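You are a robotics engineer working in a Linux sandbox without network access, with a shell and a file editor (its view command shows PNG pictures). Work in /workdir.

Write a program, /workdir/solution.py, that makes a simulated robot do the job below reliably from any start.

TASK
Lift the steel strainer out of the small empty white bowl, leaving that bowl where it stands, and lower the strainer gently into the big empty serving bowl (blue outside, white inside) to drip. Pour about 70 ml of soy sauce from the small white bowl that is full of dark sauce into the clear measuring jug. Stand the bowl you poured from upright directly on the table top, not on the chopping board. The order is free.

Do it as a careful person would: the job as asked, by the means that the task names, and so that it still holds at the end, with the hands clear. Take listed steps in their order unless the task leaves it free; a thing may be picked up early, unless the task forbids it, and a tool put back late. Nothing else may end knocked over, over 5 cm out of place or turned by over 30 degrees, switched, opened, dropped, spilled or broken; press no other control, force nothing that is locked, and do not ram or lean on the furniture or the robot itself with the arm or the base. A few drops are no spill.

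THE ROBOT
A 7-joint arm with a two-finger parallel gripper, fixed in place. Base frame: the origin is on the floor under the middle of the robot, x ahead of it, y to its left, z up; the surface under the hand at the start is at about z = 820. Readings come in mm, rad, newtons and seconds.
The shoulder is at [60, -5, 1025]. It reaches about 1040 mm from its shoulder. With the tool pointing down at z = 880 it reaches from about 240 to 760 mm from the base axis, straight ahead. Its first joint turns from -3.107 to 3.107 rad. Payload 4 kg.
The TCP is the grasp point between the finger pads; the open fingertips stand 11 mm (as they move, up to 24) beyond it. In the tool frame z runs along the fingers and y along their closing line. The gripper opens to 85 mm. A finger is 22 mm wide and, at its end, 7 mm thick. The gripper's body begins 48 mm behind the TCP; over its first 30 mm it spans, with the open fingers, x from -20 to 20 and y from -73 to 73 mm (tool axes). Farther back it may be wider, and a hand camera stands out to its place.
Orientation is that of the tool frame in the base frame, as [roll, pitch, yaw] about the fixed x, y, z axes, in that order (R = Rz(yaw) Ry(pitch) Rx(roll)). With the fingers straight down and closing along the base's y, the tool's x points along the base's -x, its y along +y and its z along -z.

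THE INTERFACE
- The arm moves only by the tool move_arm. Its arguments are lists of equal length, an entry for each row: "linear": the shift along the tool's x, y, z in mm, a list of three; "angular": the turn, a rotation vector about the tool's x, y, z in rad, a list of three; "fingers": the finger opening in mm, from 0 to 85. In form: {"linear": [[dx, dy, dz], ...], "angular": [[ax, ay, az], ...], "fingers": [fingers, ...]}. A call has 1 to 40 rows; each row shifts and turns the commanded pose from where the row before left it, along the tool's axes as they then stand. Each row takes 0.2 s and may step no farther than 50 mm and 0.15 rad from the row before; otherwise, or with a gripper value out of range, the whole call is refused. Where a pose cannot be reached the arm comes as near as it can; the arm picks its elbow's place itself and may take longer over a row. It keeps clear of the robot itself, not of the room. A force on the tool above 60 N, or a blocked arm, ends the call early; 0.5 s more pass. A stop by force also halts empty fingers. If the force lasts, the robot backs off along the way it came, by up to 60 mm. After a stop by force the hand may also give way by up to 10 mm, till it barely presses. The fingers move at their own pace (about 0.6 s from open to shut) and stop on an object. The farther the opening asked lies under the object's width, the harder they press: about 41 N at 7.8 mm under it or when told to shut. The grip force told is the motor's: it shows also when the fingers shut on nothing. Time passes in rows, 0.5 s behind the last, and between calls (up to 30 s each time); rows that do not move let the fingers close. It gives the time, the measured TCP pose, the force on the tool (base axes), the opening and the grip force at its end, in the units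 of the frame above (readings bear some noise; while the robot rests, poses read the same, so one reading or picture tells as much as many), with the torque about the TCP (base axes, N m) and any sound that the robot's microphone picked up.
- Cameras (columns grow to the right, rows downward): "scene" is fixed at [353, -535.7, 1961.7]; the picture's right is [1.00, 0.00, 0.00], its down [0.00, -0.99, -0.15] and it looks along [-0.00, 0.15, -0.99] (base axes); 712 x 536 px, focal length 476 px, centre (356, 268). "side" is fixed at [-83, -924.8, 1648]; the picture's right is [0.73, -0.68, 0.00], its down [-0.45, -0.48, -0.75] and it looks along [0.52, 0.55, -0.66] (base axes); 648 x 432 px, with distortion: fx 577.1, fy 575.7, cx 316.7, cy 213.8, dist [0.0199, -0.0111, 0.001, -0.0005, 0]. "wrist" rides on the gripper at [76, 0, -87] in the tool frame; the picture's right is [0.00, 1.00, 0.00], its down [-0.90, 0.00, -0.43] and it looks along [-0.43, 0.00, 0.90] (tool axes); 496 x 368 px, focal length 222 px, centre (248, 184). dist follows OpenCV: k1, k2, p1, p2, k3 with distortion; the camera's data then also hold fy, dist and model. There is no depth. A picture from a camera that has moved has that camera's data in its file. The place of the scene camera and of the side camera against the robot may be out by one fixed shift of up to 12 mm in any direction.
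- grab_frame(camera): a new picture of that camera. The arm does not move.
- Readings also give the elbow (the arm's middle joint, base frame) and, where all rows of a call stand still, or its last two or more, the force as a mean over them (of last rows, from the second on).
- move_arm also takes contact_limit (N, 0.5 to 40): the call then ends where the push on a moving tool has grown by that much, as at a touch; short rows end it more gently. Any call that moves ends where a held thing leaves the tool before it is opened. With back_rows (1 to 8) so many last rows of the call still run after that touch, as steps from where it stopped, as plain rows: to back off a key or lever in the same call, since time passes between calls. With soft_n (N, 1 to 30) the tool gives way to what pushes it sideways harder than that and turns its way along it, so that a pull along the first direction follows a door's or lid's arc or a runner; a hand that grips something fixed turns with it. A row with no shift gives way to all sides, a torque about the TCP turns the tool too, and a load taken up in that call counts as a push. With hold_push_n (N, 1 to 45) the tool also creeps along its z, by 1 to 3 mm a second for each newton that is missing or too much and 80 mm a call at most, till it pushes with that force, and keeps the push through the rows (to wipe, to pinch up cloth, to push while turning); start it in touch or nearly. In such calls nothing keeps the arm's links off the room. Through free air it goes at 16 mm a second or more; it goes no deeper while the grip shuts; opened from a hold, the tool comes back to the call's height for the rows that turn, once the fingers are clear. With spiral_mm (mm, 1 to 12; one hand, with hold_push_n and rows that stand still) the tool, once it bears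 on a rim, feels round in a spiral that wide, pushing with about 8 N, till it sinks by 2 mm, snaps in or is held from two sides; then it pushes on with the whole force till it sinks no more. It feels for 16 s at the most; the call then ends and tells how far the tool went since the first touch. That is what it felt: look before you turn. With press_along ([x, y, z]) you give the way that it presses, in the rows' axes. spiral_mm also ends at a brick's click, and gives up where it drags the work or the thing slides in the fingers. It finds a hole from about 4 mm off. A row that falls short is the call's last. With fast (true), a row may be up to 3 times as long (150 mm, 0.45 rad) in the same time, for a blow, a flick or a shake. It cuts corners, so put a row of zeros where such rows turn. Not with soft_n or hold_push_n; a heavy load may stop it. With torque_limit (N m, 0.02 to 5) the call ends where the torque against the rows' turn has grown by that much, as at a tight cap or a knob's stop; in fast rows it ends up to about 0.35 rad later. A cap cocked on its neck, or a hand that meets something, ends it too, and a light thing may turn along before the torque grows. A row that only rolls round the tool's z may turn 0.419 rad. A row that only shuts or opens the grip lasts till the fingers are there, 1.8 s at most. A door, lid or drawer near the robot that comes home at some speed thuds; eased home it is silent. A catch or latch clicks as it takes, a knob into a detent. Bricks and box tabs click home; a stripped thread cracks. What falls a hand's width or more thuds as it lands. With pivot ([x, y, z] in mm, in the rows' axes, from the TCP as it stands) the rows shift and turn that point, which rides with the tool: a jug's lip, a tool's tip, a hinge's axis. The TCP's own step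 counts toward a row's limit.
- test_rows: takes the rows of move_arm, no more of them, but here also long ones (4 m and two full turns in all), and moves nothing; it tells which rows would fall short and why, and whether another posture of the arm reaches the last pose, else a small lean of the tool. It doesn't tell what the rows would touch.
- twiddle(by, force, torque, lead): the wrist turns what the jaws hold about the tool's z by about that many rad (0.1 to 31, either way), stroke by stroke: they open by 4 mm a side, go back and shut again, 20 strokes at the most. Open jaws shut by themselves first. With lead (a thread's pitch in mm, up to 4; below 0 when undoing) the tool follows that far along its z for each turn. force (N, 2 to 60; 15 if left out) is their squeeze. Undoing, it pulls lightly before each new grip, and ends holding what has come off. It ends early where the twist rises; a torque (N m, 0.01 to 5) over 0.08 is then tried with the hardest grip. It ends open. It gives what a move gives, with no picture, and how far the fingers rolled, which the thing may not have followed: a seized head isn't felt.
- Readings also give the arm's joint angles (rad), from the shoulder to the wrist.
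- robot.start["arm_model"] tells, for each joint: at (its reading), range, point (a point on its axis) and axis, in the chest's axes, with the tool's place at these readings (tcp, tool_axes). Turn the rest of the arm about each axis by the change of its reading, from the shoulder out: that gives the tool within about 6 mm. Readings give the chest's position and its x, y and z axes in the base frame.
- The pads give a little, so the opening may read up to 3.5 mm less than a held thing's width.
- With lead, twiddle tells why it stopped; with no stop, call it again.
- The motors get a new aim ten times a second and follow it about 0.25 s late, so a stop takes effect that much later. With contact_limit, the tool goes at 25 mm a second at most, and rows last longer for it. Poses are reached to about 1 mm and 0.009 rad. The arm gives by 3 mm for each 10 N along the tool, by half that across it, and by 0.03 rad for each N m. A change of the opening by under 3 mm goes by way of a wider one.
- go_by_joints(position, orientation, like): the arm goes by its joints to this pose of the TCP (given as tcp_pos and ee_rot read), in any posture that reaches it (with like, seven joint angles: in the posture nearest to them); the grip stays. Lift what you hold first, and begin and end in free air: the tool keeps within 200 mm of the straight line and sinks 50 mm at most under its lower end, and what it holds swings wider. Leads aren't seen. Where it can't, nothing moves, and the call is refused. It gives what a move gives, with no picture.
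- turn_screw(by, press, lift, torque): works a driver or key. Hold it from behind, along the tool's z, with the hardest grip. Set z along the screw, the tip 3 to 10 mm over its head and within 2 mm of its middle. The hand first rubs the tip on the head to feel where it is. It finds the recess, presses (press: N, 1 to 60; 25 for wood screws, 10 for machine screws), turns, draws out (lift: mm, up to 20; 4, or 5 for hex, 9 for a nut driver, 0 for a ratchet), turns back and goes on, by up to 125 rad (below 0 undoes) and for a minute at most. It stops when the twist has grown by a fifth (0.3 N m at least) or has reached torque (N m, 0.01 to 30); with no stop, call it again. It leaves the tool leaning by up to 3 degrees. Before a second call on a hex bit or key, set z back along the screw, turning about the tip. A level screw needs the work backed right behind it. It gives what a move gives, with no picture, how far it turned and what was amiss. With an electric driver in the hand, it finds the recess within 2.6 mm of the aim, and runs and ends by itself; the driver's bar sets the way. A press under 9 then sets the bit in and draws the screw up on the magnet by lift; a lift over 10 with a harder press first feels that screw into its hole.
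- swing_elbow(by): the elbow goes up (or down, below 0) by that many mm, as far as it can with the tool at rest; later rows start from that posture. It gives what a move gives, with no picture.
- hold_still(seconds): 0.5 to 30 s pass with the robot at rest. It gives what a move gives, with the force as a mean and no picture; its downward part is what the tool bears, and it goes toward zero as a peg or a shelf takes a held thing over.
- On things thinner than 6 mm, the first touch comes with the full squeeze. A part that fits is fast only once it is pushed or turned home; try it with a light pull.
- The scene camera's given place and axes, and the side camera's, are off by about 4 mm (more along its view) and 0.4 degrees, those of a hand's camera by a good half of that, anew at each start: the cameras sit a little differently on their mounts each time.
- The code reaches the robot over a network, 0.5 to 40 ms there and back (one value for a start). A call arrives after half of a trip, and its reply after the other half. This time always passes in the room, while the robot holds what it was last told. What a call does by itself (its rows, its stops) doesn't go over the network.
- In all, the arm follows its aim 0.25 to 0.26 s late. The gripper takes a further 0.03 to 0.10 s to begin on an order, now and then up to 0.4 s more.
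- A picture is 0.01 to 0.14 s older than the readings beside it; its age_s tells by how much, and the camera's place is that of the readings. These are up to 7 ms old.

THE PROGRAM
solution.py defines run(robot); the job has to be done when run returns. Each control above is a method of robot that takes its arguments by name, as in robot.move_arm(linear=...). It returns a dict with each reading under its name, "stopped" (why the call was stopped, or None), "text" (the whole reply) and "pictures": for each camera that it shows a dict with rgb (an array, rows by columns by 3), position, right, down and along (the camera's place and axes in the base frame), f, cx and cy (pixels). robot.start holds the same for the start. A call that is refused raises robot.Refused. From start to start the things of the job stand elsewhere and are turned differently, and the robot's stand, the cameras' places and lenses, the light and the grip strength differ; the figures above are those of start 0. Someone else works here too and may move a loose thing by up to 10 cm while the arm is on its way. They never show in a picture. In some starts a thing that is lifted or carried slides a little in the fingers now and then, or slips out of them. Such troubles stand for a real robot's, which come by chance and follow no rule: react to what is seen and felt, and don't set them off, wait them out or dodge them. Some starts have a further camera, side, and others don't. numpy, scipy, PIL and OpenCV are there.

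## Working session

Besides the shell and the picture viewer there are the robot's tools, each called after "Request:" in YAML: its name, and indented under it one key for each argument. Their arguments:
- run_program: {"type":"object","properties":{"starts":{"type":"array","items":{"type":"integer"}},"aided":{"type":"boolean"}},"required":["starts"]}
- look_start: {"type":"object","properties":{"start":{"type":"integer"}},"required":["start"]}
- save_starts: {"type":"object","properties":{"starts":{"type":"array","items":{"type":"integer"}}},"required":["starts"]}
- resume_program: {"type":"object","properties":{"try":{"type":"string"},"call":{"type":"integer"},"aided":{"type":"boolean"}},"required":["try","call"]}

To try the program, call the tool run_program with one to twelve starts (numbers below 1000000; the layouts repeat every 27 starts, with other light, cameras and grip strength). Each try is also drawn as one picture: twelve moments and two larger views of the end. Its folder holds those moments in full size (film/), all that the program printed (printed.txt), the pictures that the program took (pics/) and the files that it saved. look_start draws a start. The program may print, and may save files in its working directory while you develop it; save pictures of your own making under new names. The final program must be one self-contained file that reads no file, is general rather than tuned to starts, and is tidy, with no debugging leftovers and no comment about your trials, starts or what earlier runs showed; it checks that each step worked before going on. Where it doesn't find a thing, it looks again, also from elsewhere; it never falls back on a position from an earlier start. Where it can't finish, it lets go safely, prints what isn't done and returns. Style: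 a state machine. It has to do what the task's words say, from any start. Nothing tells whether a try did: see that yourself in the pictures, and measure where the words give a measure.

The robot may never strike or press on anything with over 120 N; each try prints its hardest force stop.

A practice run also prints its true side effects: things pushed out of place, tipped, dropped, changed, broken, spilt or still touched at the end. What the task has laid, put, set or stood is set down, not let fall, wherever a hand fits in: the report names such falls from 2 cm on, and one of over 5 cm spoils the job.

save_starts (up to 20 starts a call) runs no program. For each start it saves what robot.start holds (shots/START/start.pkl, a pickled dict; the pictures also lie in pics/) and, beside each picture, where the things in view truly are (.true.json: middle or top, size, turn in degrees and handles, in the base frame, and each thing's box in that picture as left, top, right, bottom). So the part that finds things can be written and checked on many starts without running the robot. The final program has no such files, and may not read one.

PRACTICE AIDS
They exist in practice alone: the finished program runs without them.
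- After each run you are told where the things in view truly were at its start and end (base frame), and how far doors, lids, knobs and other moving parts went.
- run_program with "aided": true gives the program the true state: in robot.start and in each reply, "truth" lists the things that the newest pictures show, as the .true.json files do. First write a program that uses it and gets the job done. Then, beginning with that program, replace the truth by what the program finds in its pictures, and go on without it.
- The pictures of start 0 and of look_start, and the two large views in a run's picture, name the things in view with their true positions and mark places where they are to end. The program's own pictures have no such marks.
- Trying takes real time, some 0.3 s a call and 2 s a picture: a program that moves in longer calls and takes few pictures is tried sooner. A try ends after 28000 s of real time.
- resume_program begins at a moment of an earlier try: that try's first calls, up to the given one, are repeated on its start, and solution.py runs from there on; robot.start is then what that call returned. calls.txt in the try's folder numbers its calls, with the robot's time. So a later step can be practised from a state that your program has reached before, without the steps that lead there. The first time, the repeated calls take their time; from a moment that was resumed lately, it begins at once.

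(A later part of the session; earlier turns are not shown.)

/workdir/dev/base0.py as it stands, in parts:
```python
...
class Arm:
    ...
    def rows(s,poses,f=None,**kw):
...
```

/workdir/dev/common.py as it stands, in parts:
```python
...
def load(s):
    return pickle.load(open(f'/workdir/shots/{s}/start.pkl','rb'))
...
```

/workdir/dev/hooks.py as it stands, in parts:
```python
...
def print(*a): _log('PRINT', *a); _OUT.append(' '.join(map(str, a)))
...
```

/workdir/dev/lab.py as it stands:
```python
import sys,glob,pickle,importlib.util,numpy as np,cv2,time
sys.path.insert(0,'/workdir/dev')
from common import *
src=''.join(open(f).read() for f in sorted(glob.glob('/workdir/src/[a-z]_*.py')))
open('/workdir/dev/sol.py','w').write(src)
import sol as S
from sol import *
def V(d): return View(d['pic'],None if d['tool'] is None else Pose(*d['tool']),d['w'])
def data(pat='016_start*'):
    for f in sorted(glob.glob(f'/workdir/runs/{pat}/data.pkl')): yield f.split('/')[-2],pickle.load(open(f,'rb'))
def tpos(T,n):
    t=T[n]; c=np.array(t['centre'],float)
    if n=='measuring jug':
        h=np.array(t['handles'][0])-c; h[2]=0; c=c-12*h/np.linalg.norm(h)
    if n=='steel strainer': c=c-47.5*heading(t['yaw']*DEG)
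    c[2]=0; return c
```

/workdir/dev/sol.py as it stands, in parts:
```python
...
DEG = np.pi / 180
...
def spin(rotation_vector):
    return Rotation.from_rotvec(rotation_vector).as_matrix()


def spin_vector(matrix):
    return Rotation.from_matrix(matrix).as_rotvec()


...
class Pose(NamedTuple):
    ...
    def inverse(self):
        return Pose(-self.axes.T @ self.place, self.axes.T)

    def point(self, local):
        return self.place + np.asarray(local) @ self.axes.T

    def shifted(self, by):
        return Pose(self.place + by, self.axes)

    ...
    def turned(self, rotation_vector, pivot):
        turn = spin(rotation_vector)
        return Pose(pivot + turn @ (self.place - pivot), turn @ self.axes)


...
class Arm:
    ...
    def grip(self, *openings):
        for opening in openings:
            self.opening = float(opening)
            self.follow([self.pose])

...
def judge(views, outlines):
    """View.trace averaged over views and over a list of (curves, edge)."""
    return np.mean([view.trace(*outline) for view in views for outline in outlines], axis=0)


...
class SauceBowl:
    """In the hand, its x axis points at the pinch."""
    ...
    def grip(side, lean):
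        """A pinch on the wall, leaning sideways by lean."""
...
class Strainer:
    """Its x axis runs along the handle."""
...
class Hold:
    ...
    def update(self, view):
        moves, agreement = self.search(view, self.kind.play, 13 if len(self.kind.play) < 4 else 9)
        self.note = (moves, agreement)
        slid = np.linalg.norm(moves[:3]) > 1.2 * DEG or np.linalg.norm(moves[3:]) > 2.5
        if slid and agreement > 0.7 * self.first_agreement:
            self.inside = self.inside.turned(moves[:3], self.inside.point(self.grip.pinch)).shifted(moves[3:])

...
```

View /workdir/dev/t.png

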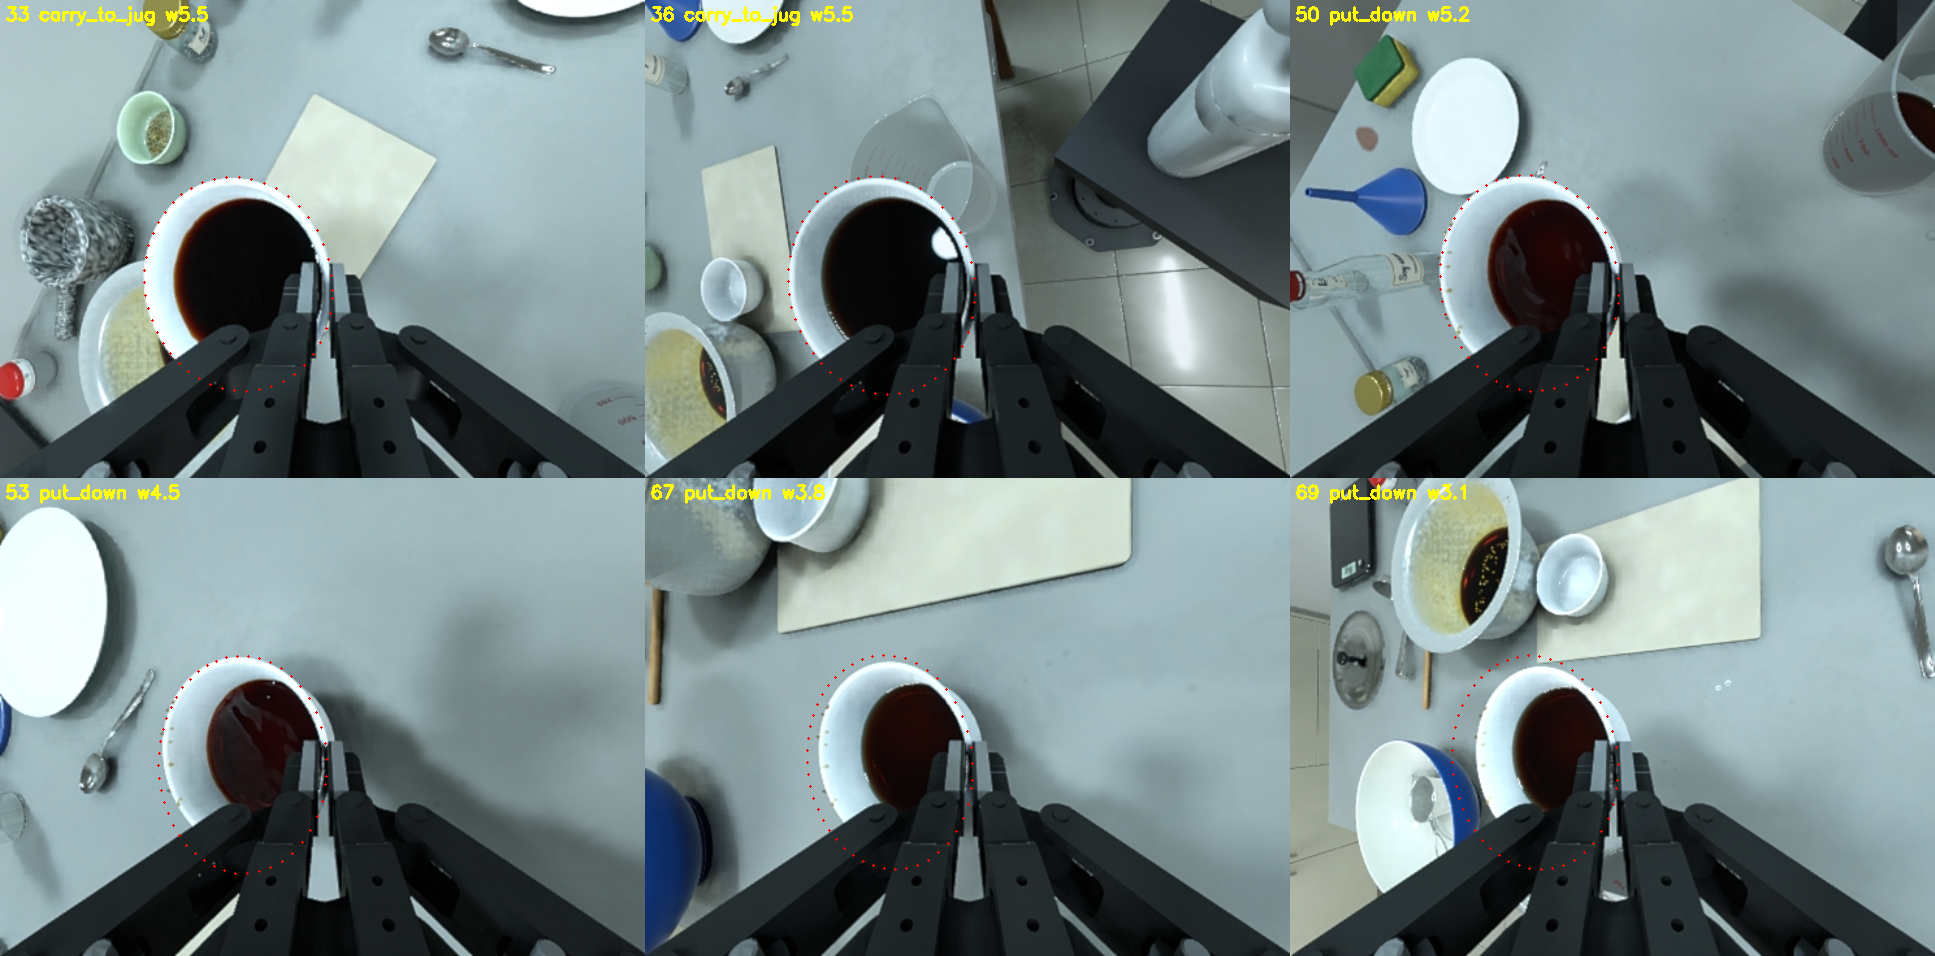

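```bash
cd /workdir/dev; cat > ev8.py <<'E'
from lab import *
np.set_printoptions(precision=1,suppress=True,linewidth=220)
def holds(pats,kind):
    for pat in pats:
      for f in sorted(glob.glob(f'/workdir/runs/{pat}/views.pkl')):
        W=pickle.load(open(f,'rb'))
        for i,d in enumerate(W[:-1]):
            if d['cam']=='wrist' and not d['inside'] and W[i+1]['inside'] and d['state'].startswith('grip') and (d['w']<15)==(kind is SauceBowl):
                seq=[]
                for j in range(i+1,len(W)):
                    if not W[j]['inside']: break
                    if W[j]['cam']=='wrist' and W[j]['w']>1.5 and (not seq or np.linalg.norm(W[j]['tool'][0]-seq[-1][1]['tool'][0])>1): seq.append((j,W[j]))
                if seq: yield f.split('/')[-2],d,seq
def evaluate(H,kind,pats=('018_*','023_*'),verbose=()):
    E=[]; t0=time.time(); n=0
    for run,d0,seq in holds(pats,kind):
        g=(SauceBowl.grip(1,0) if kind is SauceBowl else Strainer.grip(0,1,0))._replace(tool=Pose(*seq[0][1]['inside']).inverse())
        h=H(kind,g,V(d0)); name,mid=('small bowl',(0,0,-21)) if kind is SauceBowl else ('steel strainer',(47.5,0,-22))
        e0=None; rows=[]
        for j,d in seq:
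            v=V(d); h.update(v); n+=1; p=v.tool@h.inside; t=d['truth'][name]; e=p.point(mid)-t['centre']
            if np.linalg.norm(e)>45: continue
            e=v.tool.axes.T@e; e0=e if e0 is None else e0
            rows.append((j,*(e-e0),np.arccos(min(1,p.axes[2,2]))/DEG-t['tilt'],h.note[1]))
            if run in verbose: print('   ',j,d['w'],e-e0,round(np.arccos(min(1,p.axes[2,2]))/DEG,1),t['tilt'],round(h.note[1],2),spin_vector(h.inside.axes@g.tool.axes)/DEG,h.inside.point(g.pinch)-g.tool.inverse().point(g.pinch))
        r=np.array(rows); E.append(r)
        if np.abs(r[:,1:4]).max()>3 or np.abs(r[:,4]).max()>2.5: print(run,'max err',np.abs(r[:,1:5]).max(0),'last',r[-1,1:5],'min agr %.2f'%r[:,5].min())
    r=np.vstack(E); print('rms',np.round(np.sqrt((r[:,1:5]**2).mean(0)),2).tolist(),'95%',np.percentile(np.abs(r[:,1:5]),95,axis=0),f'{(time.time()-t0)/n:.2f}s')
if __name__=='__main__':
    evaluate(Hold,SauceBowl); evaluate(Hold,Strainer)
E
python3 ev8.py
```

```text
018_start125 max err [1.1 1.5 2.7 2.5] last [-0.2  0.7 -0.6 -1.5] min agr 0.65
018_start126 max err [1.1 1.6 4.2 1.7] last [-0.   0.6 -0.5 -1.7] min agr 0.80
018_start130 max err [0.9 1.1 4.  1.9] last [-0.7  0.3  4.  -1.3] min agr 0.94
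018_start133 max err [1.2 1.6 2.  2.6] last [-0.8 -0.3  0.3 -1. ] min agr 0.80
018_start135 max err [2.1 1.6 5.2 2.5] last [ 2.1  1.5 -2.9 -0.6] min agr 0.79
018_start136 max err [1.3 2.4 1.5 2.8] last [-1.   1.9  0.4 -1.7] min agr 0.91
023_start137 max err [13.  12.6 24.7 15.7] last [ 13.  -12.6 -24.7 -15.7] min agr 0.27
023_start138 max err [1.1 1.5 3.6 1.3] last [-0.8 -1.5  3.6  0.1] min agr 0.82
023_start141 max err [2.4 1.8 7.1 4.8] last [ 2.2 -1.2 -5.5 -2.9] min agr 0.57
rms [1.49, 1.09, 3.39, 1.69] 95% [1.8 1.6 5.8 2.9] 0.05s
018_start125 max err [1.5 1.4 4.3 3.4] last [1.  1.1 2.3 0.2] min agr 0.75
018_start126 max err [1.7 0.8 3.7 2.1] last [-1.2 -0.1 -3.7 -1.2] min agr 0.80
018_start128 max err [2.1 1.  5.  2.2] last [ 0.2 -1.  -3.9 -0.6] min agr 0.76
018_start129 max err [2.  0.8 1.4 2.9] last [ 0.9 -0.8  0.3 -0.2] min agr 0.80
018_start130 max err [0.7 0.8 6.  3. ] last [ 0.7  0.8  6.  -1.1] min agr 0.78
018_start134 max err [0.9 0.9 1.7 2.9] last [ 0.9 -0.9  0.5 -0.3] min agr 0.79
018_start135 max err [1.3 0.6 1.6 3. ] last [ 0.4 -0.5 -0.9 -1.9] min agr 0.77
018_start136 max err [1.1 1.2 3.7 2.8] last [-0.7 -0.4  1.7 -2.7] min agr 0.72
023_start137 max err [1.9 1.3 1.6 2.9] last [ 1.9  0.6 -1.4 -2.1] min agr 0.77
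023_start138 max err [1.9 0.6 2.9 2.9] last [ 1.8  0.3  2.7 -0.2] min agr 0.79
023_start139 max err [0.6 0.6 1.6 2.9] last [-0.1  0.4 -0.2 -2.8] min agr 0.81
023_start140 max err [2.7 1.7 4.1 2.8] last [ 0.4  1.1 -3.  -2.3] min agr 0.79
023_start141 max err [0.8 0.7 1.6 3.8] last [ 0.8  0.3 -1.6 -1.7] min agr 0.81
023_start142 max err [3.7 1.  0.9 2.9] last [-0.6 -0.9 -0.9 -1.6] min agr 0.77
023_start143 max err [1.  2.1 5.  3.6] last [-0.5 -2.1  5.   3.1] min agr 0.72
023_start144 max err [2.3 0.7 6.  3.8] last [ 2.3 -0.1  6.  -3.1] min agr 0.80
023_start145 max err [2.1 1.3 3.3 3.9] last [ 1.7 -1.3  0.5 -1.2] min agr 0.71
023_start146 max err [1.5 1.9 1.2 2.8] last [ 1.5  1.5 -1.2 -0.5] min agr 0.79
023_start147 max err [ 4.1  7.3 17.5 18.9] last [  2.9  -6.5 -16.4  -3.8] min agr 0.65
023_start148 max err [2.3 1.3 4.3 2.7] last [ 1.  -0.8  4.3 -1.8] min agr 0.73
rms [0.97, 0.9, 2.27, 2.6] 95% [2.  1.2 4.1 3.1] 0.21s
```

```bash
cd /workdir/dev; cat > ev9.py <<'E'
from ev8 import *
def cem(views,outlines,start,spans,samples,rounds=7,use=1):
    rng=np.random.default_rng(0); start=np.array(start,float)
    values=start+rng.uniform(-1,1,(3*samples,len(start)))*spans; values[0]=start
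    for _ in range(rounds):
        sc=judge(views,outlines(values)); order=np.argsort(-sc[use]); best=values[order[0]]; res=best,sc[0][order[0]]/max(sc[2][order[0]],.25),sc[2][order[0]]
        elite=values[order[:20]]
        values=np.vstack([elite,rng.multivariate_normal(elite[:8].mean(0),1.5*np.cov(elite.T),samples)])
    return res
def make(playb,plays,use=1,cal=3):
    class H(Hold):
        def __init__(s,kind,grip,view):
            s.kind,s.grip,s.inside=kind,grip,grip.tool.inverse(); s.offset=np.zeros(3)
            moves,a=s.search(view,np.diag([0,0,0,7.,7,7])[3:]); s.offset=s.inside.axes@moves[3:]; s.first_agreement=a
        def search(s,view,play):
            pinch=np.array(s.grip.pinch); base=view.tool@s.inside.shifted(s.offset)
            def outlines(values):
                m=values@play; turns=spin(m[:,:3]).transpose(0,2,1)
                return [(base.point((c-pinch)@turns+(pinch+m[:,3:])[:,None]),e) for c,e in s.kind.outline]
            v,a,_=cem([view],outlines,np.zeros(len(play)),np.ones(len(play)),300,use=use); return v@play,a
        def update(s,view):
            m,a=s.search(view,playb if s.kind is SauceBowl else plays); s.note=(m,a)
            if (np.linalg.norm(m[:3])>1.2*DEG or np.linalg.norm(m[3:])>2.5) and a>0.7*s.first_agreement:
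                s.inside=s.inside@Pose(np.zeros(3),np.eye(3)).turned(m[:3],np.array(s.grip.pinch)).shifted(m[3:])
    return H
w=16*DEG
b3=np.array([(10*DEG*np.cos(w),0,-10*DEG*np.sin(w),0,0,0),(0,10*DEG,0,0,0,0),(0,0,0,7*np.sin(w),0,7*np.cos(w))])
b4=np.vstack([b3,(0,0,0,2,0,0)]); b5=np.vstack([b4,(0,0,0,0,3,0)])
s4=np.diag([14*DEG,14*DEG,0,5.,0,5.])[[0,1,3,5]]
if __name__=='__main__':
  for nm,pb in (('b3',b3),('b4',b4)):
    for use in (1,0):
        print('==',nm,use); evaluate(make(pb,s4,use),SauceBowl)
E
python3 ev9.py
```

```text
== b3 1
018_start126 max err [1.6 1.9 5.1 2.3] last [-0.   0.9 -1.9 -1.4] min agr 0.79
018_start128 max err [1.4 1.2 4.  1.7] last [-0.3  1.1 -3.4 -1.7] min agr 0.85
018_start130 max err [1.3 0.8 4.7 2. ] last [-0.6  0.6  2.2 -0.6] min agr 0.94
018_start135 max err [2.4 1.7 3.5 4.4] last [-2.1  0.1 -3.5  4.4] min agr 0.50
023_start137 max err [ 3.6 11.8  8.5 12.9] last [  3.6 -11.8  -8.5 -12.9] min agr 0.20
023_start138 max err [1.2 1.5 3.2 1.4] last [-0.6 -1.5  2.4 -0. ] min agr 0.82
023_start141 max err [1.7 1.5 3.3 2.7] last [-1.4 -1.5  3.3 -0.2] min agr 0.86
023_start142 max err [0.9 0.9 3.1 1.2] last [-0.3 -0.3  2.7 -0.1] min agr 0.65
rms [0.76, 0.84, 1.46, 1.17] 95% [1.4 1.3 3.2 1.8] 0.05s
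== b3 0
018_start126 max err [1.2 1.5 4.5 2.9] last [-0.4  0.   0.3 -0.8] min agr 0.79
018_start128 max err [1.  1.3 4.6 1.3] last [-0.5  0.7 -1.1 -0.6] min agr 0.85
018_start130 max err [3.3 3.1 6.3 5.2] last [ 0.9  1.9 -1.6  1. ] min agr 0.94
018_start132 max err [0.6 1.6 3.  2.5] last [ 0.1  0.3 -1.4  0.3] min agr 0.75
018_start133 max err [1.3 1.8 2.1 3. ] last [-0.5  0.5 -1.7  0.3] min agr 0.80
018_start135 max err [3.3 2.2 2.6 4.4] last [-3.  -1.2 -1.1  4.4] min agr 0.51
023_start137 max err [ 4.4 10.6 11.  11.6] last [  4.4 -10.6 -11.  -11.6] min agr 0.23
023_start138 max err [1.1 1.5 3.8 1.8] last [-0.6 -1.5  3.8 -0.1] min agr 0.84
023_start141 max err [1.1 1.7 3.3 2.6] last [ 0.5  0.3 -1.5 -0.2] min agr 0.92
023_start142 max err [1.1 1.3 4.3 1.2] last [-0.3  0.4 -0.4 -0.1] min agr 0.74
023_start145 max err [0.9 1.1 3.7 2.5] last [0.4 0.3 2.1 0.3] min agr 0.64
rms [0.9, 0.96, 1.77, 1.46] 95% [2.2 1.8 3.6 2.9] 0.05s
== b4 1
018_start125 max err [1.2 3.4 4.7 1.5] last [ 0.1  2.2 -3.2 -1.1] min agr 0.66
018_start126 max err [2.3 3.3 5.3 3.2] last [-0.4 -0.9  1.   2.2] min agr 0.80
018_start132 max err [0.9 2.8 4.  1.5] last [-0.2 -2.1  2.   1.1] min agr 0.74
018_start133 max err [2.2 3.9 4.1 2.3] last [-1.1 -1.5  0.5  0.3] min agr 0.86
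018_start134 max err [0.8 1.4 3.8 1.4] last [0.  0.3 0.9 0.9] min agr 0.88
018_start135 max err [2.6 3.6 7.1 3.1] last [-1.  -2.5  6.   3.1] min agr 0.81
018_start136 max err [0.9 4.6 4.  1.7] last [-0.1  4.6 -4.  -0.2] min agr 0.92
023_start137 max err [ 2.7 14.1  6.2 11.7] last [  1.  -14.1  -2.4 -11.7] min agr 0.29
023_start138 max err [2.1 4.6 7.  1.6] last [-1.7 -4.6  6.2  1.5] min agr 0.86
023_start140 max err [1.4 2.7 3.1 2.4] last [ 0.4 -0.6  0.5  1.3] min agr 0.73
023_start141 max err [1.4 2.6 3.5 1.3] last [-0.4 -0.3  1.2 -0.6] min agr 0.90
023_start142 max err [0.9 2.9 4.5 1.5] last [-0.6 -1.4  2.6 -0.4] min agr 0.70
023_start144 max err [0.7 2.8 3.8 2. ] last [ 0.6 -0.3 -0.   0.5] min agr 0.84
023_start145 max err [1.4 2.8 3.4 0.9] last [-0.3 -0.9  2.8 -0.1] min agr 0.72
023_start146 max err [1.6 2.3 4.6 1.3] last [-1.2 -2.   3.5  0.9] min agr 0.90
023_start147 max err [1.5 2.8 5.5 1.5] last [-1.2  2.8  5.5  1.1] min agr 0.72
023_start148 max err [1.  2.  3.1 1.7] last [ 0.2 -0.7  0.9  0.6] min agr 0.60
rms [0.81, 1.49, 2.1, 1.1] 95% [1.9 2.8 4.5 1.9] 0.05s
== b4 0
018_start125 max err [1.  2.4 4.1 2. ] last [ 0.1  1.7 -3.6 -1.1] min agr 0.71
018_start126 max err [1.3 1.5 3.5 7.6] last [-0.1  1.  -1.9  3.6] min agr 0.80
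018_start127 max err [1.3 2.8 5.  1. ] last [-1.3 -2.1  0.3  1. ] min agr 0.67
018_start128 max err [1.4 1.5 3.9 1.4] last [-1.  -0.1 -1.4 -0.8] min agr 0.85
018_start129 max err [1.4 3.5 7.  1.7] last [-0.3  0.3  0.5  0.5] min agr 0.92
018_start130 max err [3.  3.2 5.5 5.7] last [ 1.9  2.8 -3.3 -0.1] min agr 0.94
018_start132 max err [1.  2.3 3.3 2.2] last [ 0.1 -2.3  2.8  1.1] min agr 0.77
018_start133 max err [1.9 3.1 3.9 2.6] last [-1.7 -2.5  3.1  0.9] min agr 0.94
018_start134 max err [1.  1.7 5.7 1.2] last [0.1 0.5 1.1 0.6] min agr 0.89
018_start135 max err [ 4.8  6.4 13.6  5.9] last [-3.9 -6.  12.9  5.9] min agr 0.80
018_start136 max err [1.  5.8 6.4 2.2] last [ 0.1  5.8 -6.4 -1.6] min agr 0.92
023_start137 max err [ 3.  11.2  7.5 11. ] last [  3.  -11.2  -7.5 -11. ] min agr 0.35
023_start138 max err [2.1 5.3 9.2 2.7] last [-1.3 -2.7  5.2  1.2] min agr 0.84
023_start139 max err [1.  2.  3.3 1.6] last [-0.7 -1.6  0.2  1.5] min agr 0.87
023_start140 max err [1.3 2.8 5.  3. ] last [ 0.7  1.3 -1.8  1.7] min agr 0.75
023_start141 max err [2.6 3.6 5.  3.8] last [-0.9 -1.   2.  -1.9] min agr 0.92
023_start142 max err [0.9 3.2 5.5 2.2] last [-0.4 -2.   4.2  0.2] min agr 0.73
023_start143 max err [0.7 2.9 4.1 2.5] last [ 0.4  1.9 -3.5 -0.6] min agr 0.72
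023_start144 max err [1.  3.3 4.8 2.1] last [-0.2 -1.4  1.7  2.1] min agr 0.84
023_start145 max err [1.1 2.8 5.3 2. ] last [1.1 1.2 0.3 0.5] min agr 0.75
023_start146 max err [1.5 2.2 5.4 2.2] last [-1.3 -1.6  4.1  1.8] min agr 0.90
023_start147 max err [1.7 2.7 5.8 3.3] last [-1.   1.7  4.6  2. ] min agr 0.72
023_start148 max err [0.8 1.6 3.9 1.8] last [ 0.  -0.7  3.9  1. ] min agr 0.67
rms [0.98, 1.79, 2.92, 1.75] 95% [2.1 3.3 5.5 3.7] 0.05s
```

```bash
cd /workdir/dev; cat > ev10.py <<'E'
from ev9 import *
def make2(thr,pb=b3,ps=s4):
    B=make(pb,ps)
    class H(B):
        def search(s,view,play):
            pinch=np.array(s.grip.pinch); base=view.tool@s.inside.shifted(s.offset)
            s.stay=judge([view],[(base.point(c)[None],e) for c,e in s.kind.outline]); s.stay=s.stay[0][0]/max(s.stay[2][0],.25)
            return B.search(s,view,play)
        def update(s,view):
            m,a=s.search(view,pb if s.kind is SauceBowl else ps); s.note=(m,a)
            if s.stay<thr*a and a>0.6*s.first_agreement:
                s.inside=s.inside@Pose(np.zeros(3),np.eye(3)).turned(m[:3],np.array(s.grip.pinch)).shifted(m[3:])
    return H
if __name__=='__main__':
  for thr in (0.92,0.8):
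    print('==',thr); evaluate(make2(thr),SauceBowl,verbose=('023_start137',) if thr>.9 else ())
  for thr in (0.92,0.8):
    print('== strainer',thr); evaluate(make2(thr),Strainer)
E
python3 ev10.py
```

```text
== 0.92
018_start126 max err [1.6 1.9 5.1 2.3] last [ 0.5  0.6 -1.2 -0.9] min agr 0.79
018_start128 max err [1.2 1.4 4.  2. ] last [-0.3  1.2 -3.5 -1.7] min agr 0.85
018_start130 max err [1.6 0.9 3.7 2.2] last [-1.4  0.2  3.2 -0.8] min agr 0.94
018_start135 max err [1.6 1.7 3.2 3. ] last [-0.2  0.8  0.3  3. ] min agr 0.54
    30 5.5 [0. 0. 0.] 0.3 0 0.97 [0. 0. 0.] [0. 0. 0.]
    31 5.5 [-0.2  0.   0. ] 0.3 0 0.97 [0. 0. 0.] [0. 0. 0.]
    32 5.5 [-0.2  0.3 -0.3] 0.3 0 0.98 [0. 0. 0.] [0. 0. 0.]
    34 5.5 [-0.1  0.1  0.1] 0.1 1 0.96 [0. 0. 0.] [0. 0. 0.]
    35 5.5 [-2.1 -0.6  2. ] 3.7 2 0.95 [ 1.6 -1.9  0.7] [-1.8  0.   4. ]
    37 5.5 [-1.9 -1.6  1.8] 3.7 2 0.86 [ 1.6 -1.9  0.7] [-1.8  0.   4. ]
    38 5.5 [-2.1 -1.3  2. ] 6.6 8 0.94 [ 1.6 -1.9  0.7] [-1.8  0.   4. ]
    40 5.5 [-2.3 -1.   2.1] 16.5 18 0.97 [ 1.6 -1.9  0.7] [-1.8  0.   4. ]
    41 5.5 [-1.3 -1.2  2.1] 18.5 21 0.97 [ 2.7 -0.7  1.2] [-2.3 -0.   5. ]
    43 5.5 [-2.  -1.3  2.6] 21.2 24 0.92 [ 2.7 -0.7  1.2] [-2.3 -0.   5. ]
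    44 5.5 [-1.5 -0.8  2.3] 24.8 28 0.95 [ 2.7 -0.7  1.2] [-2.3 -0.   5. ]
    46 5.5 [-1.2 -1.2  2.4] 27.1 30 0.95 [ 2.7 -0.7  1.2] [-2.3 -0.   5. ]
    47 5.5 [-1.8 -1.9  2.2] 3.0 2 0.89 [ 2.7 -0.7  1.2] [-2.3 -0.   5. ]
    48 5.5 [-1.8 -1.3  2.3] 4.6 2 0.82 [ 2.7 -0.7  1.2] [-2.3 -0.   5. ]
    49 5.5 [-2.1 -1.4  3.3] 4.7 2 0.87 [ 2.7 -0.7  1.2] [-2.3 -0.   5. ]
    50 5.2 [-2.4 -0.9  1.6] 1.8 3 0.95 [-0.4  1.2 -0.1] [-2.2 -0.   5. ]
    52 5.2 [-1.6 -0.8  1. ] 4.2 5 0.72 [-0.4  1.2 -0.1] [-2.2 -0.   5. ]
    53 4.5 [-3.  -1.4  3. ] 1.5 3 0.97 [-2.8  0.3 -1.1] [-4.6  0.  10.5]
    54 4.5 [-3.2 -1.   2.4] 8.0 8 0.97 [-2.8  0.3 -1.1] [-4.6  0.  10.5]
    55 4.5 [-2.6 -1.1  2.5] 8.0 8 0.88 [-2.8  0.3 -1.1] [-4.6  0.  10.5]
    56 4.5 [-1.1 -0.4  0.3] 7.1 8 0.97 [-4.1  0.8 -1.7] [-2.8 -0.2  6.6]
    57 4.5 [-1.3 -0.7 -1. ] 6.5 7 0.98 [-4.1  0.8 -1.7] [-2.8 -0.2  6.6]
    58 4.5 [-1.  -0.9 -1. ] 6.3 7 0.93 [-4.1  0.8 -1.7] [-2.8 -0.2  6.6]
    60 4.5 [-0.8 -0.5 -0.5] 6.2 7 0.93 [-4.1  0.8 -1.7] [-2.8 -0.2  6.6]
    61 4.5 [-1.4 -1.1  1.9] 7.6 7 0.94 [-3.6  3.  -1.6] [-3.7 -0.   8.5]
    62 4.5 [-0.9 -1.2  1.6] 7.3 6 0.95 [-3.6  3.  -1.6] [-3.7 -0.   8.5]
    63 4.5 [-0.7 -0.8  1.7] 7.3 6 0.96 [-3.6  3.  -1.6] [-3.7 -0.   8.5]
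    64 4.5 [-0.8 -0.7  1.1] 7.3 6 0.66 [-3.6  3.  -1.6] [-3.7 -0.   8.5]
    66 4.5 [-1.  -0.5  1.1] 6.7 6 0.73 [-3.6  3.  -1.6] [-3.7 -0.   8.5]
    67 3.8 [-0.9 -0.9  2.8] 2.8 3 0.98 [-6.6  0.3 -2.7] [-5.   0.2 11.9]
    68 3.8 [-0.2 -0.6  2.9] 3.1 3 0.97 [-6.6  0.3 -2.7] [-5.   0.2 11.9]
    69 3.1 [ 0.8 -0.8  1.9] 3.4 4 0.95 [-11.6  -2.4  -4.8] [-5.   0.2 12. ]
    70 3.1 [ 0.5 -0.6  1.5] 3.1 4 0.94 [-11.6  -2.4  -4.8] [-5.   0.2 12. ]
    72 3.1 [-0.4 -0.8  3.1] 3.1 4 0.96 [-11.6  -2.1  -4.8] [-5.5  0.5 13. ]
    73 3.6 [-2.7 -1.8  6.8] 11.1 13 0.96 [-18.9  -2.7  -8.1] [-9.   2.2 20. ]
    74 3.4 [-0.1 -0.   2.3] 2.9 1 0.93 [-9.1 -4.4 -3.2] [-5.9 -0.4 13.9]
    75 3.7 [  2.8 -13.1  -6.3] 3.0 16 0.18 [-9.1 -4.4 -3.2] [-5.9 -0.4 13.9]
023_start137 max err [ 3.2 13.1  6.8 13. ] last [  2.8 -13.1  -6.3 -13. ] min agr 0.18
023_start141 max err [1.8 1.6 3.7 2.8] last [-1.5 -1.6  3.7 -0. ] min agr 0.85
rms [0.75, 0.88, 1.45, 1.07] 95% [1.4 1.4 3.1 1.8] 0.05s
== 0.8
018_start128 max err [1.4 1.1 3.9 1.7] last [-0.3  1.1 -3.4 -1.7] min agr 0.85
018_start135 max err [1.4 1.7 3.2 3.1] last [-0.2  0.8  0.4  3.1] min agr 0.53
023_start137 max err [ 3.3 13.   6.7 13. ] last [  2.7 -13.   -6.3 -13. ] min agr 0.18
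023_start138 max err [1.4 1.5 3.3 0.5] last [-0.6 -1.5  2.5 -0. ] min agr 0.83
023_start141 max err [1.8 1.5 3.5 1.9] last [-1.5 -1.5  3.5 -0.1] min agr 0.84
rms [0.74, 0.84, 1.19, 0.99] 95% [1.4 1.2 2.3 1.7] 0.05s
== strainer 0.92
018_start128 max err [1.1 0.7 1.1 3.8] last [ 0.6 -0.2 -0.1 -2.2] min agr 0.76
018_start135 max err [0.8 0.5 1.2 3.3] last [ 0.8 -0.4 -1.  -1.6] min agr 0.76
018_start136 max err [0.9 0.6 3.1 3.2] last [ 0.6 -0.1 -3.1 -3.1] min agr 0.72
023_start137 max err [1.9 0.7 1.4 3. ] last [ 1.9 -0.1 -1.1 -1.5] min agr 0.80
023_start142 max err [0.5 1.8 5.4 2.4] last [-0.5 -1.8 -5.4 -2.4] min agr 0.77
023_start144 max err [1.3 0.5 2.  3.5] last [-0.5 -0.4 -1.1 -3.2] min agr 0.79
023_start148 max err [2.4 1.1 3.4 3.3] last [ 1.2 -1.1  0.7 -2.7] min agr 0.72
rms [0.75, 0.47, 0.87, 1.12] 95% [1.9 0.9 1.9 3.1] 0.09s
== strainer 0.8
018_start127 max err [2.  0.8 3.6 2.7] last [ 1.4  0.1 -3.6 -2.6] min agr 0.77
018_start136 max err [0.9 0.6 3.1 3.2] last [ 0.6 -0.1 -3.1 -3.1] min agr 0.72
023_start137 max err [3.5 0.6 3.8 4.2] last [ 3.5 -0.3 -3.5 -3.8] min agr 0.80
023_start144 max err [2.8 0.5 4.3 4.4] last [ 2.8 -0.4 -3.4 -4.4] min agr 0.79
023_start147 max err [ 1.5  5.6  6.9 15.6] last [ 1.5 -5.6 -6.9  0.4] min agr 0.74
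023_start148 max err [2.6 1.  3.6 3.6] last [ 2.6 -0.8 -3.4 -3.6] min agr 0.72
rms [0.85, 0.59, 1.27, 2.05] 95% [2.1 0.9 3.3 3.5] 0.08s
```

```bash
cd /workdir; sed -n 23,190p runs/023_start147/log.txt | cut -c1-175 | sed 's/  \[.*//'
```

```text
STATE grip_strainer 26.8
  move 28.1 [486.6, -399.7, 1045.1] F [-0.05, -0.05, -0.02] w 47.6 
  move 29.2 [486.1, -401.3, 1100.7] F [-0.6, 0.0, -0.6] w 47.6 
  go_b 30.8 [415.8, -350.5, 1100.1] F [0.0, 0.6, 0.7] w 47.6 
  move 32.5 [415.5, -350.7, 997.1] F [-0.9, 0.2, 0.4] w 47.6 
  move 36.8 [429.7, -362.7, 917.8] F [-0.2, -0.1, -0.4] w 47.6 
  pic 9 wrist
   confirm [0.71, 0.85, -0.25, -0.25, -0.38]
  move 40.2 [437.4, -368.6, 878.4] F [0.1, 0.3, 0.6] w 47.6 
  move 41.1 [437.4, -368.6, 878.5] F [-0.02, -0.16, 0.36] w 36.7 
  move 42.0 [437.4, -368.6, 878.5] F [-0.1, 0.0, -0.19] w 31.3 
  move 42.9 [437.4, -368.6, 878.5] F [-0.07, -0.02, -0.12] w 29.1 
  pic 10 wrist
   hold [-0.44, -1.97, -3.28] 0.82
STATE lift_strainer 42.9
  move 44.5 [433.0, -368.9, 900.2] F [0.4, -0.6, -0.3] w 29.1 
  pic 11 wrist
   track [0.0, 0.0, 0.0] [0.0, 0.0, 0.0] tilt 0.2 0.84 TRUE tilt 0 err [-0.  1. -2.]
  move 46.2 [427.3, -372.4, 913.7] F [-0.4, 0.5, -0.4] w 29.1 
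  pic 12 wrist
   track [0.0, 1.31, 0.0] [-0.62, 0.0, 1.25] tilt 1.2 0.85 TRUE tilt 0 err [-1.  1. -1.]
  move 47.5 [426.7, -375.8, 925.0] F [0.2, 0.5, -0.9] w 29.1 
  pic 13 wrist
   track [0.0, 1.31, 0.0] [-0.62, 0.0, 1.25] tilt 0.3 0.85 TRUE tilt 1 err [-1.  1. -1.]
  move 49.9 [398.8, -395.0, 928.2] F [0.5, 0.2, 0.2] w 29.1 
  pic 14 wrist
   track [0.0, 1.31, 0.0] [-0.62, 0.0, 1.25] tilt 0.3 0.86 TRUE tilt 1 err [-1.  1. -1.]
  move 52.6 [398.9, -395.3, 1033.4] F [0.1, -0.1, -0.4] w 0.2 
PRINT lift_strainer: the strainer left the fingers
STATE recover 52.6
  move 53.3 [399.0, -395.2, 1032.9] F [0.2, 0.0, -1.4] w 0.2 stopped in row 1: the held thing left the tool; the commanded pose is now the measured one
PRINT recover: a move ended early (stopped in row 1: the held thing left the tool; the commanded pose is now the measured one)
STATE recover 53.3
  move 54.2 [399.0, -395.2, 1032.9] F [-0.09, 0.2, -0.11] w 29.9 
  move 55.6 [399.1, -396.0, 1098.9] F [-0.5, -0.2, -0.7] w 29.9 
STATE choose 55.6
  move 56.4 [399.1, -396.0, 1098.5] F [0.1, -0.33, -0.13] w 29.9 
STATE find_strainer 56.4
  go_b 58.5 [367.8, -119.6, 1152.2] F [-0.4, 0.0, -0.6] w 29.9 
  pic 15 wrist
   measure serving bowl [396.34, -130.93] -> ([395.09, -130.18], np.float64(0.0)) [0.98, 0.86, 0.0, 1.0]
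   notes 0.5017687166461412 
STATE find_fallen_strainer 58.5
  go_b 61.2 [451.4, -424.1, 1147.9] F [0.2, 0.7, 0.2] w 29.9 
  pic 16 wrist
  go_b 67.2 [586.3, -272.3, 1100.2] F [-0.9, -0.1, -0.1] w 29.9 
  move 68.1 [587.8, -271.3, 1063.6] F [1.1, -0.1, 0.5] w 29.9 
  pic 17 wrist
  move 69.0 [587.7, -272.0, 1100.3] F [0.2, 0.2, -0.3] w 29.9 
  go_b 80.0 [290.9, -546.1, 1099.6] F [0.2, 0.6, 0.2] w 29.9 
  move 80.9 [290.9, -545.0, 1064.3] F [-0.1, -0.3, 0.3] w 29.9 
  pic 18 wrist
  move 101.1 [290.9, -547.9, 1100.7] F [0.5, 0.6, -0.5] w 29.9 
  go_b 106.9 [349.7, -354.4, 1100.6] F [-0.2, 0.0, 0.3] w 29.9 
  move 107.8 [350.9, -354.9, 1064.4] F [-0.1, 0.2, 0.6] w 29.9 
  pic 19 wrist
  move 108.8 [349.7, -354.0, 1101.7] F [0.6, 0.1, -0.9] w 29.9 
  go_b 115.3 [463.7, -260.6, 1099.6] F [0.3, 0.4, -0.5] w 29.9 
  move 116.4 [463.4, -259.3, 1045.7] F [-0.2, -0.6, 0.7] w 29.9 
  pic 20 wrist
  move 117.7 [463.0, -259.4, 1098.7] F [-0.3, -0.1, 0.2] w 29.9 
  go_b 130.1 [234.0, -447.6, 1100.0] F [-1.0, 0.1, 0.0] w 29.9 
  move 131.2 [235.3, -449.3, 1044.2] F [-1.0, 0.5, 0.3] w 29.9 
  pic 21 wrist
   note find_fallen_strainer [([418.0, -414.0, 863.0, 153.0, -3.0, 15.0], 0.52, 0.98), ([418.0, -414.0, 863.0, 153.0, -3.0, 15.0], 0.52, 0.98), ([418.0, -414.0, 863.0, 153.0, 
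STATE grip_strainer 131.2
  move 150.0 [235.3, -449.3, 1044.2] F [-0.15, -0.09, -0.06] w 47.9 
  move 151.1 [234.8, -449.8, 1099.6] F [-0.6, 0.2, -1.1] w 47.9 
  go_b 156.9 [312.8, -322.5, 1100.2] F [0.7, -0.3, 0.1] w 47.9 
  move 158.7 [313.2, -323.0, 989.2] F [-0.4, -0.3, 0.0] w 47.9 
  move 163.0 [316.2, -347.7, 912.8] F [-0.3, -0.6, 0.0] w 47.9 
  pic 22 wrist
   confirm [0.74, 0.86, -1.25, -1.25, -6.38]
  move 166.4 [318.2, -358.7, 875.0] F [-0.8, -1.3, -0.6] w 47.9 
  move 167.3 [318.4, -359.3, 875.5] F [0.19, -0.46, 0.2] w 37.1 
  move 168.0 [318.3, -359.5, 876.2] F [-0.15, -1.21, 1.6] w 32.5 
  move 168.9 [318.3, -358.7, 875.6] F [0.32, -1.14, 1.58] w 28.6 
  pic 23 wrist
   hold [-1.53, -2.41, 10.06] 0.73
STATE lift_strainer 168.9
  move 170.4 [318.7, -357.2, 895.2] F [-0.7, -0.1, -0.5] w 28.6 
  pic 24 wrist
   track [-2.19, -2.62, 0.0] [0.31, 0.0, 0.47] tilt 18.2 0.7 TRUE tilt 2 err [-6. -5. -3.]
  move 173.1 [318.4, -358.2, 926.0] F [-0.6, -0.3, -0.2] w 28.2 
  pic 25 wrist
   track [-2.19, -2.62, 0.0] [0.31, 0.0, 0.47] tilt 15.6 0.68 TRUE tilt 5 err [-7. -4. -3.]
  move 176.3 [315.8, -360.0, 1032.4] F [0.4, 0.2, -0.2] w 28.2 
  pic 26 wrist
   track [-2.19, -2.62, 0.0] [0.31, 0.0, 0.47] tilt 0.1 0.65 TRUE tilt 19 err [-5. -3. -6.]
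STATE carry_strainer 176.3
  move 180.6 [336.8, -245.1, 1032.4] F [-0.5, 0.2, 0.1] w 28.2 
  pic 27 wrist
   track [10.06, 7.0, -0.1] [-0.31, 0.0, -6.56] tilt 15.1 0.76 TRUE tilt 18 err [-3.  2. 13.]
  move 184.6 [322.6, -147.8, 1026.0] F [0.1, -0.3, -0.6] w 28.2 
  pic 28 wrist
   track [7.87, 6.13, -0.15] [-0.94, 0.0, -6.56] tilt 2.2 0.7 TRUE tilt 6 err [-3.  2. 11.]
  pic 29 wrist
   measure serving bowl [391.59, -129.18] -> ([393.09, -129.68], np.float64(0.0)) [0.95, 0.56, 0.0, 1.0]
STATE lower_strainer 184.6
  move 187.4 [323.4, -147.6, 955.2] F [0.8, 0.1, -0.1] w 0.1 stopped in row 11: the held thing left the tool; the commanded pose is now the measured one
PRINT lower_strainer: a move ended early (stopped in row 11: the held thing left the tool; the commanded pose is now the measured one)
STATE recover 187.4
  move 189.5 [324.7, -147.5, 1099.6] F [-0.3, -0.2, 0.2] w 0.1 
STATE choose 189.5
  move 190.4 [324.7, -147.5, 1099.6] F [0.22, 0.2, -0.16] w 30.3 
STATE find_strainer 190.4
  go_b 192.9 [366.1, -119.2, 1152.2] F [0.2, -0.2, -0.4] w 30.3 
  pic 30 wrist
   measure serving bowl [397.09, -130.18] -> ([395.09, -130.18], np.float64(0.0)) [0.98, 0.86, 0.0, 1.0]
   notes 1.0 
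STATE choose 192.9
  move 193.7 [366.0, -119.2, 1152.2] F [-0.1, -0.2, -0.01] w 30.3 
STATE find_bowl 193.7
  go_b 199.5 [58.7, -442.7, 1122.2] F [-0.2, 0.3, 0.2] w 30.3 
  pic 31 wrist
   measure measuring jug [58.34, -496.93] -> ([58.34, -497.68], np.float64(0.0)) [0.91, 1.0]
  go_b 202.9 [277.3, -377.4, 1099.9] F [-0.8, 0.4, -0.4] w 30.3 
  move 203.6 [276.3, -377.7, 1091.7] F [0.5, -0.1, -0.1] w 30.3 
  pic 32 wrist
   measure sauce bowl [301.84, -416.93] -> ([301.59, -415.68], np.float64(0.0)) [1.0, 1.0, 0.96, 1.0]
  move 204.4 [276.8, -376.5, 1100.4] F [-0.4, 0.2, -0.1] w 30.3 
  go_b 210.7 [362.2, -248.5, 1099.9] F [-0.3, -0.5, 0.7] w 30.3 
  move 211.4 [360.7, -248.5, 1084.9] F [-0.4, -0.5, 0.3] w 30.3 
  pic 33 wrist
  move 212.1 [361.6, -249.0, 1101.3] F [0.1, -0.3, -0.6] w 30.3 
  go_b 223.9 [126.0, -385.3, 1099.6] F [0.0, -0.9, -0.8] w 30.3 
  move 224.7 [127.2, -385.5, 1084.4] F [0.1, 0.2, -0.6] w 30.3 
  pic 34 wrist
STATE grip_bowl 224.7
  move 225.4 [127.8, -384.6, 1100.6] F [1.0, 0.8, 0.0] w 30.3 
  go_b 231.7 [275.1, -369.0, 1100.0] F [-0.3, -0.2, 0.0] w 30.3 
  move 232.3 [274.7, -369.3, 1092.0] F [-0.4, 0.7, -0.4] w 30.3 
  pic 35 wrist
   measure sauce bowl [301.09, -416.18] -> ([301.34, -415.43], np.float64(0.0)) [1.0, 1.0, 0.94, 1.0]
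  move 237.0 [274.7, -369.3, 1092.3] F [0.05, 0.03, -0.12] w 30.3 
  move 237.7 [274.5, -369.3, 1100.6] F [0.0, -0.3, -0.1] w 30.3 
  go_b 245.3 [228.5, -373.9, 1100.0] F [0.3, -0.4, -0.1] w 30.3 
  move 247.0 [226.9, -372.8, 985.8] F [0.7, -0.5, -1.2] w 30.3 
  move 251.3 [247.4, -384.2, 909.1] F [0.5, -0.3, -0.3] w 30.3 
  pic 36 wrist
   measure sauce bowl [301.34, -415.43] -> ([295.09, -412.68], np.float64(0.0)) [0.97, 0.86, 0.99, 1.0]
  move 254.5 [251.7, -387.0, 870.7] F [0.4, 0.2, 1.0] w 30.3 
  move 255.4 [251.9, -387.6, 871.1] F [-0.01, 0.18, 0.25] w 17.1 
  move 256.6 [252.0, -387.7, 871.2] F [0.51, -0.29, 0.53] w 13.3 
  move 257.5 [252.1, -387.9, 871.4] F [0.73, -0.21, 0.83] w 8.6 
  move 258.4 [252.3, -387.9, 871.6] F [0.59, -0.44, 0.61] w 5.2 
  pic 37 wrist
   hold [1.31, -5.03, -0.44] 0.99
STATE lift_bowl 258.4
  move 260.1 [251.5, -387.6, 880.5] F [0.5, -0.5, -2.8] w 5.2 
  pic 38 wrist
   track [0.0, 0.0, 0.0] [0.0, 0.0, 0.0] tilt 0.1 0.99 TRUE tilt 0 err [ 1. -0.  0.]
  move 262.6 [250.8, -387.2, 941.8] F [0.4, -0.3, -2.8] w 5.2 
  pic 39 wrist
   track [0.0, 0.0, 0.0] [0.0, 0.0, 0.0] tilt 0.1 0.95 TRUE tilt 0 err [ 1. -1.  1.]
  move 265.8 [250.7, -389.0, 1078.8] F [0.7, 0.5, -2.4] w 5.2 
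  pic 40 wrist
   track [0.0, 0.0, 0.0] [0.0, 0.0, 0.0] tilt 0.1 0.99 TRUE tilt 0 err [ 1. -0.  1.]
STATE carry_to_jug 265.8
  move 269.6 [106.1, -459.5, 1079.5] F [0.5, -1.1, -2.4] w 5.2 
  pic 41 wrist
   track [1.25, -0.21, -0.0] [-0.0, 0.0, -2.5] tilt 1.2 0.99 TRUE tilt 0 err [0. 0. 2.]
  move 273.3 [-64.0, -476.5, 1075.8] F [-0.6, 0.4, -2.5] w 5.2 
  pic 42 wrist
   track [1.25, -0.21, -0.0] [-0.0, 0.0, -2.5] tilt 0.2 0.74 TRUE tilt 1 err [-1. -0.  2.]
  hold 303.9 [-63.7, -476.5, 1075.8] F [-0.01, 0.02, -2.15] w 5.2 
  hold 334.4 [-63.7, -476.5, 1075.8] F [-0.01, 0.05, -2.14] w 4.5 
  hold 364.9 [-63.7, -476.5, 1075.8] F [-0.03, 0.01, -2.17] w 4.5 
```

```bash
cd /workdir; sed -n '190,$p' runs/023_start147/log.txt | grep -v "^  pic"| cut -c1-215 | sed 's/stopped in row.*one//' | sed -n '22,$p'
```

```text
   track [1.46, -0.42, -0.0] [-0.0, 0.0, -2.25] tilt 32.8 0.85 TRUE tilt 32 err [ 0. -1.  2.]
  hold 450.8 [-6.3, -434.5, 1067.7] F [-0.11, 0.01, -1.4] w 4.9   [-1.42, 0.45, 0.29, 1.26, 0.09, 1.62, 2.48]
  hold 481.3 [-6.2, -434.6, 1067.7] F [0.0, 0.01, -1.35] w 4.9   [-1.42, 0.45, 0.29, 1.26, 0.09, 1.62, 2.48]
  hold 511.8 [-6.2, -434.5, 1067.7] F [0.0, -0.03, -1.34] w 4.9   [-1.42, 0.45, 0.29, 1.26, 0.09, 1.62, 2.48]
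   weigh (60,) 121.3 tilt 32.8 load 194.2512456436302
  move 516.9 [-21.0, -421.0, 1034.5] F [-0.3, -0.1, -2.5] w 4.6   [-1.75, 0.22, 0.27, 1.7, -0.38, 1.16, 2.94]
   track [4.79, -1.25, -0.0] [-0.0, 0.0, 2.62] tilt 3.6 0.73 TRUE tilt 3 err [ 0. -0.  0.]
  hold 520.5 [-21.0, -421.1, 1034.1] F [0.05, -0.04, -1.37] w 4.6   [-1.75, 0.22, 0.27, 1.7, -0.38, 1.16, 2.94]
STATE put_down 520.5
  move 522.0 [-23.3, -417.7, 1081.1] F [-0.3, -0.4, -1.6] w 4.6   [-1.79, 0.18, 0.28, 1.62, -0.42, 1.29, 2.96]
   track [4.79, -1.25, -0.0] [-0.0, 0.0, 2.62] tilt 0.2 0.97 TRUE tilt 0 err [-0. -1.  1.]
  move 530.6 [37.3, -414.3, 1081.5] F [0.1, -0.4, -1.5] w 4.4   [-2.54, 0.53, -1.12, 1.4, 0.11, 1.48, 3.04]
   track [8.96, -1.87, -0.02] [0.0, 0.0, 5.25] tilt 4.1 0.95 TRUE tilt 4 err [ 1. -1. -0.]
  move 535.4 [112.3, -398.9, 1082.6] F [0.2, -0.5, -0.8] w 4.4   [-2.23, 1.0, -1.74, 1.22, 0.61, 1.93, 3.06]
   track [8.96, -1.87, -0.02] [0.0, 0.0, 5.25] tilt 0.2 0.81 TRUE tilt 1 err [ 0. -0. -0.]
  move 537.6 [132.2, -389.2, 1081.5] F [0.2, -0.2, -1.5] w 4.4  SHORT [-2.12, 1.09, -1.88, 1.2, 0.71, 2.05, 3.06]
PRINT put_down: a move ended early (out of reach)
STATE recover 537.6
STATE put_down 537.6
  move 539.2 [122.8, -383.0, 1083.3] F [0.6, 0.1, -0.4] w 4.4   [-2.22, 1.07, -1.89, 1.28, 0.67, 1.96, 2.92]
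   track [8.96, -1.87, -0.02] [0.0, 0.0, 5.25] tilt 0.2 0.83 TRUE tilt 1 err [ 1. -0.  0.]
  move 544.6 [131.0, -382.7, 1081.5] F [0.2, 0.1, -2.0] w 4.4  SHORT [-2.13, 1.09, -1.89, 1.23, 0.7, 2.05, 3.06]
PRINT put_down: a move ended early (out of reach)
STATE recover 544.6
STATE put_down 544.6
  move 546.4 [121.3, -375.7, 1082.1] F [0.3, -0.7, -1.2] w 4.4   [-2.24, 1.07, -1.9, 1.31, 0.65, 1.95, 2.91]
   track [8.96, -1.87, -0.02] [0.0, 0.0, 5.25] tilt 0.4 0.87 TRUE tilt 1 err [0. 0. 1.]
  move 552.0 [250.2, -342.5, 1082.6] F [0.2, -0.3, -1.6] w 4.4   [-1.92, 1.04, -1.84, 1.3, 0.64, 1.89, 2.89]
   track [7.71, -1.67, -0.02] [-0.0, 0.0, 8.0] tilt 1.1 0.85 TRUE tilt 0 err [ 1.  2. -1.]
  move 554.0 [189.8, -304.2, 1086.7] F [-0.4, -0.1, -1.1] w 4.8   [-2.11, 1.02, -1.94, 1.47, 0.58, 1.89, 2.88]
   track [8.96, -2.29, 0.01] [-0.0, -0.0, 5.75] tilt 1.3 0.7 TRUE tilt 1 err [ 1.  1. -1.]
  move 557.8 [189.5, -304.9, 909.4] F [0.3, -0.3, -1.5] w 4.8   [-2.14, 1.3, -1.77, 1.8, 0.83, 1.61, 2.86]
   track [7.5, -1.46, -0.03] [-0.0, -0.0, 8.25] tilt 1.5 0.97 TRUE tilt 1 err [ 1.  2. -1.]
  move 559.8 [188.5, -306.7, 892.5] F [0.7, -0.7, -0.9] w 4.8   [-2.15, 1.32, -1.75, 1.83, 0.87, 1.58, 2.85]
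   track [7.5, -1.46, -0.03] [-0.0, -0.0, 8.25] tilt 0.6 0.99 TRUE tilt 1 err [ 1.  2. -1.]
  move 563.4 [189.9, -306.0, 875.7] F [0.5, 0.4, 0.4] w 4.2 stopped in row 15: the force on the tool changed by as much as was asked; the commanded pose now lies on the row's line, as far along as the tool got  [-2.
   note put_down (np.float32(1.0), array([ 218.41, -257.19,  862.  ]))
STATE release 563.4
  move 564.6 [189.8, -306.0, 875.7] F [0.14, 0.04, 0.07] w 10.5   [-2.14, 1.34, -1.73, 1.85, 0.9, 1.55, 2.85]
  move 565.5 [189.8, -306.0, 875.7] F [-0.2, -0.03, 0.02] w 26.4   [-2.14, 1.34, -1.73, 1.85, 0.9, 1.55, 2.85]
  move 568.2 [180.4, -322.2, 917.2] F [1.1, -0.5, -0.2] w 26.4   [-2.15, 1.29, -1.78, 1.75, 0.84, 1.64, 2.9]
  move 570.7 [182.2, -319.9, 1101.1] F [0.9, 0.5, 0.4] w 26.4   [-2.1, 1.01, -1.94, 1.39, 0.59, 1.94, 2.92]
STATE check_bowl 570.7
  go_b 581.9 [216.5, -253.0, 1100.0] F [-1.0, 0.1, -0.3] w 26.4   [-1.04, -0.05, -0.02, 1.74, -0.0, 1.44, 0.01]
  move 582.6 [215.3, -254.2, 1097.8] F [0.6, -0.2, -0.7] w 26.4   [-1.04, -0.05, -0.01, 1.74, -0.0, 1.43, 0.01]
   measure sauce bowl [221.53, -259.51] -> ([221.53, -259.26], np.float64(0.0)) [1.0, 1.0, 1.0, 1.0]
   notes 1.0 [0.0]
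STATE check_jug 582.6
  move 583.5 [215.7, -254.1, 1100.0] F [0.6, 0.6, 0.1] w 26.4   [-1.04, -0.05, -0.01, 1.74, -0.0, 1.44, 0.01]
  go_b 586.3 [53.1, -438.0, 1122.3] F [-0.4, 0.3, -0.3] w 26.4   [-1.54, 0.12, 0.06, 1.51, -0.01, 1.28, 0.01]
   measure measuring jug [58.59, -498.43] -> ([58.59, -497.93], np.float64(0.0)) [0.9, 1.0]
STATE choose 586.3
STATE finish 586.3
STATE report 586.3
PRINT Done; about 73 ml poured.
```

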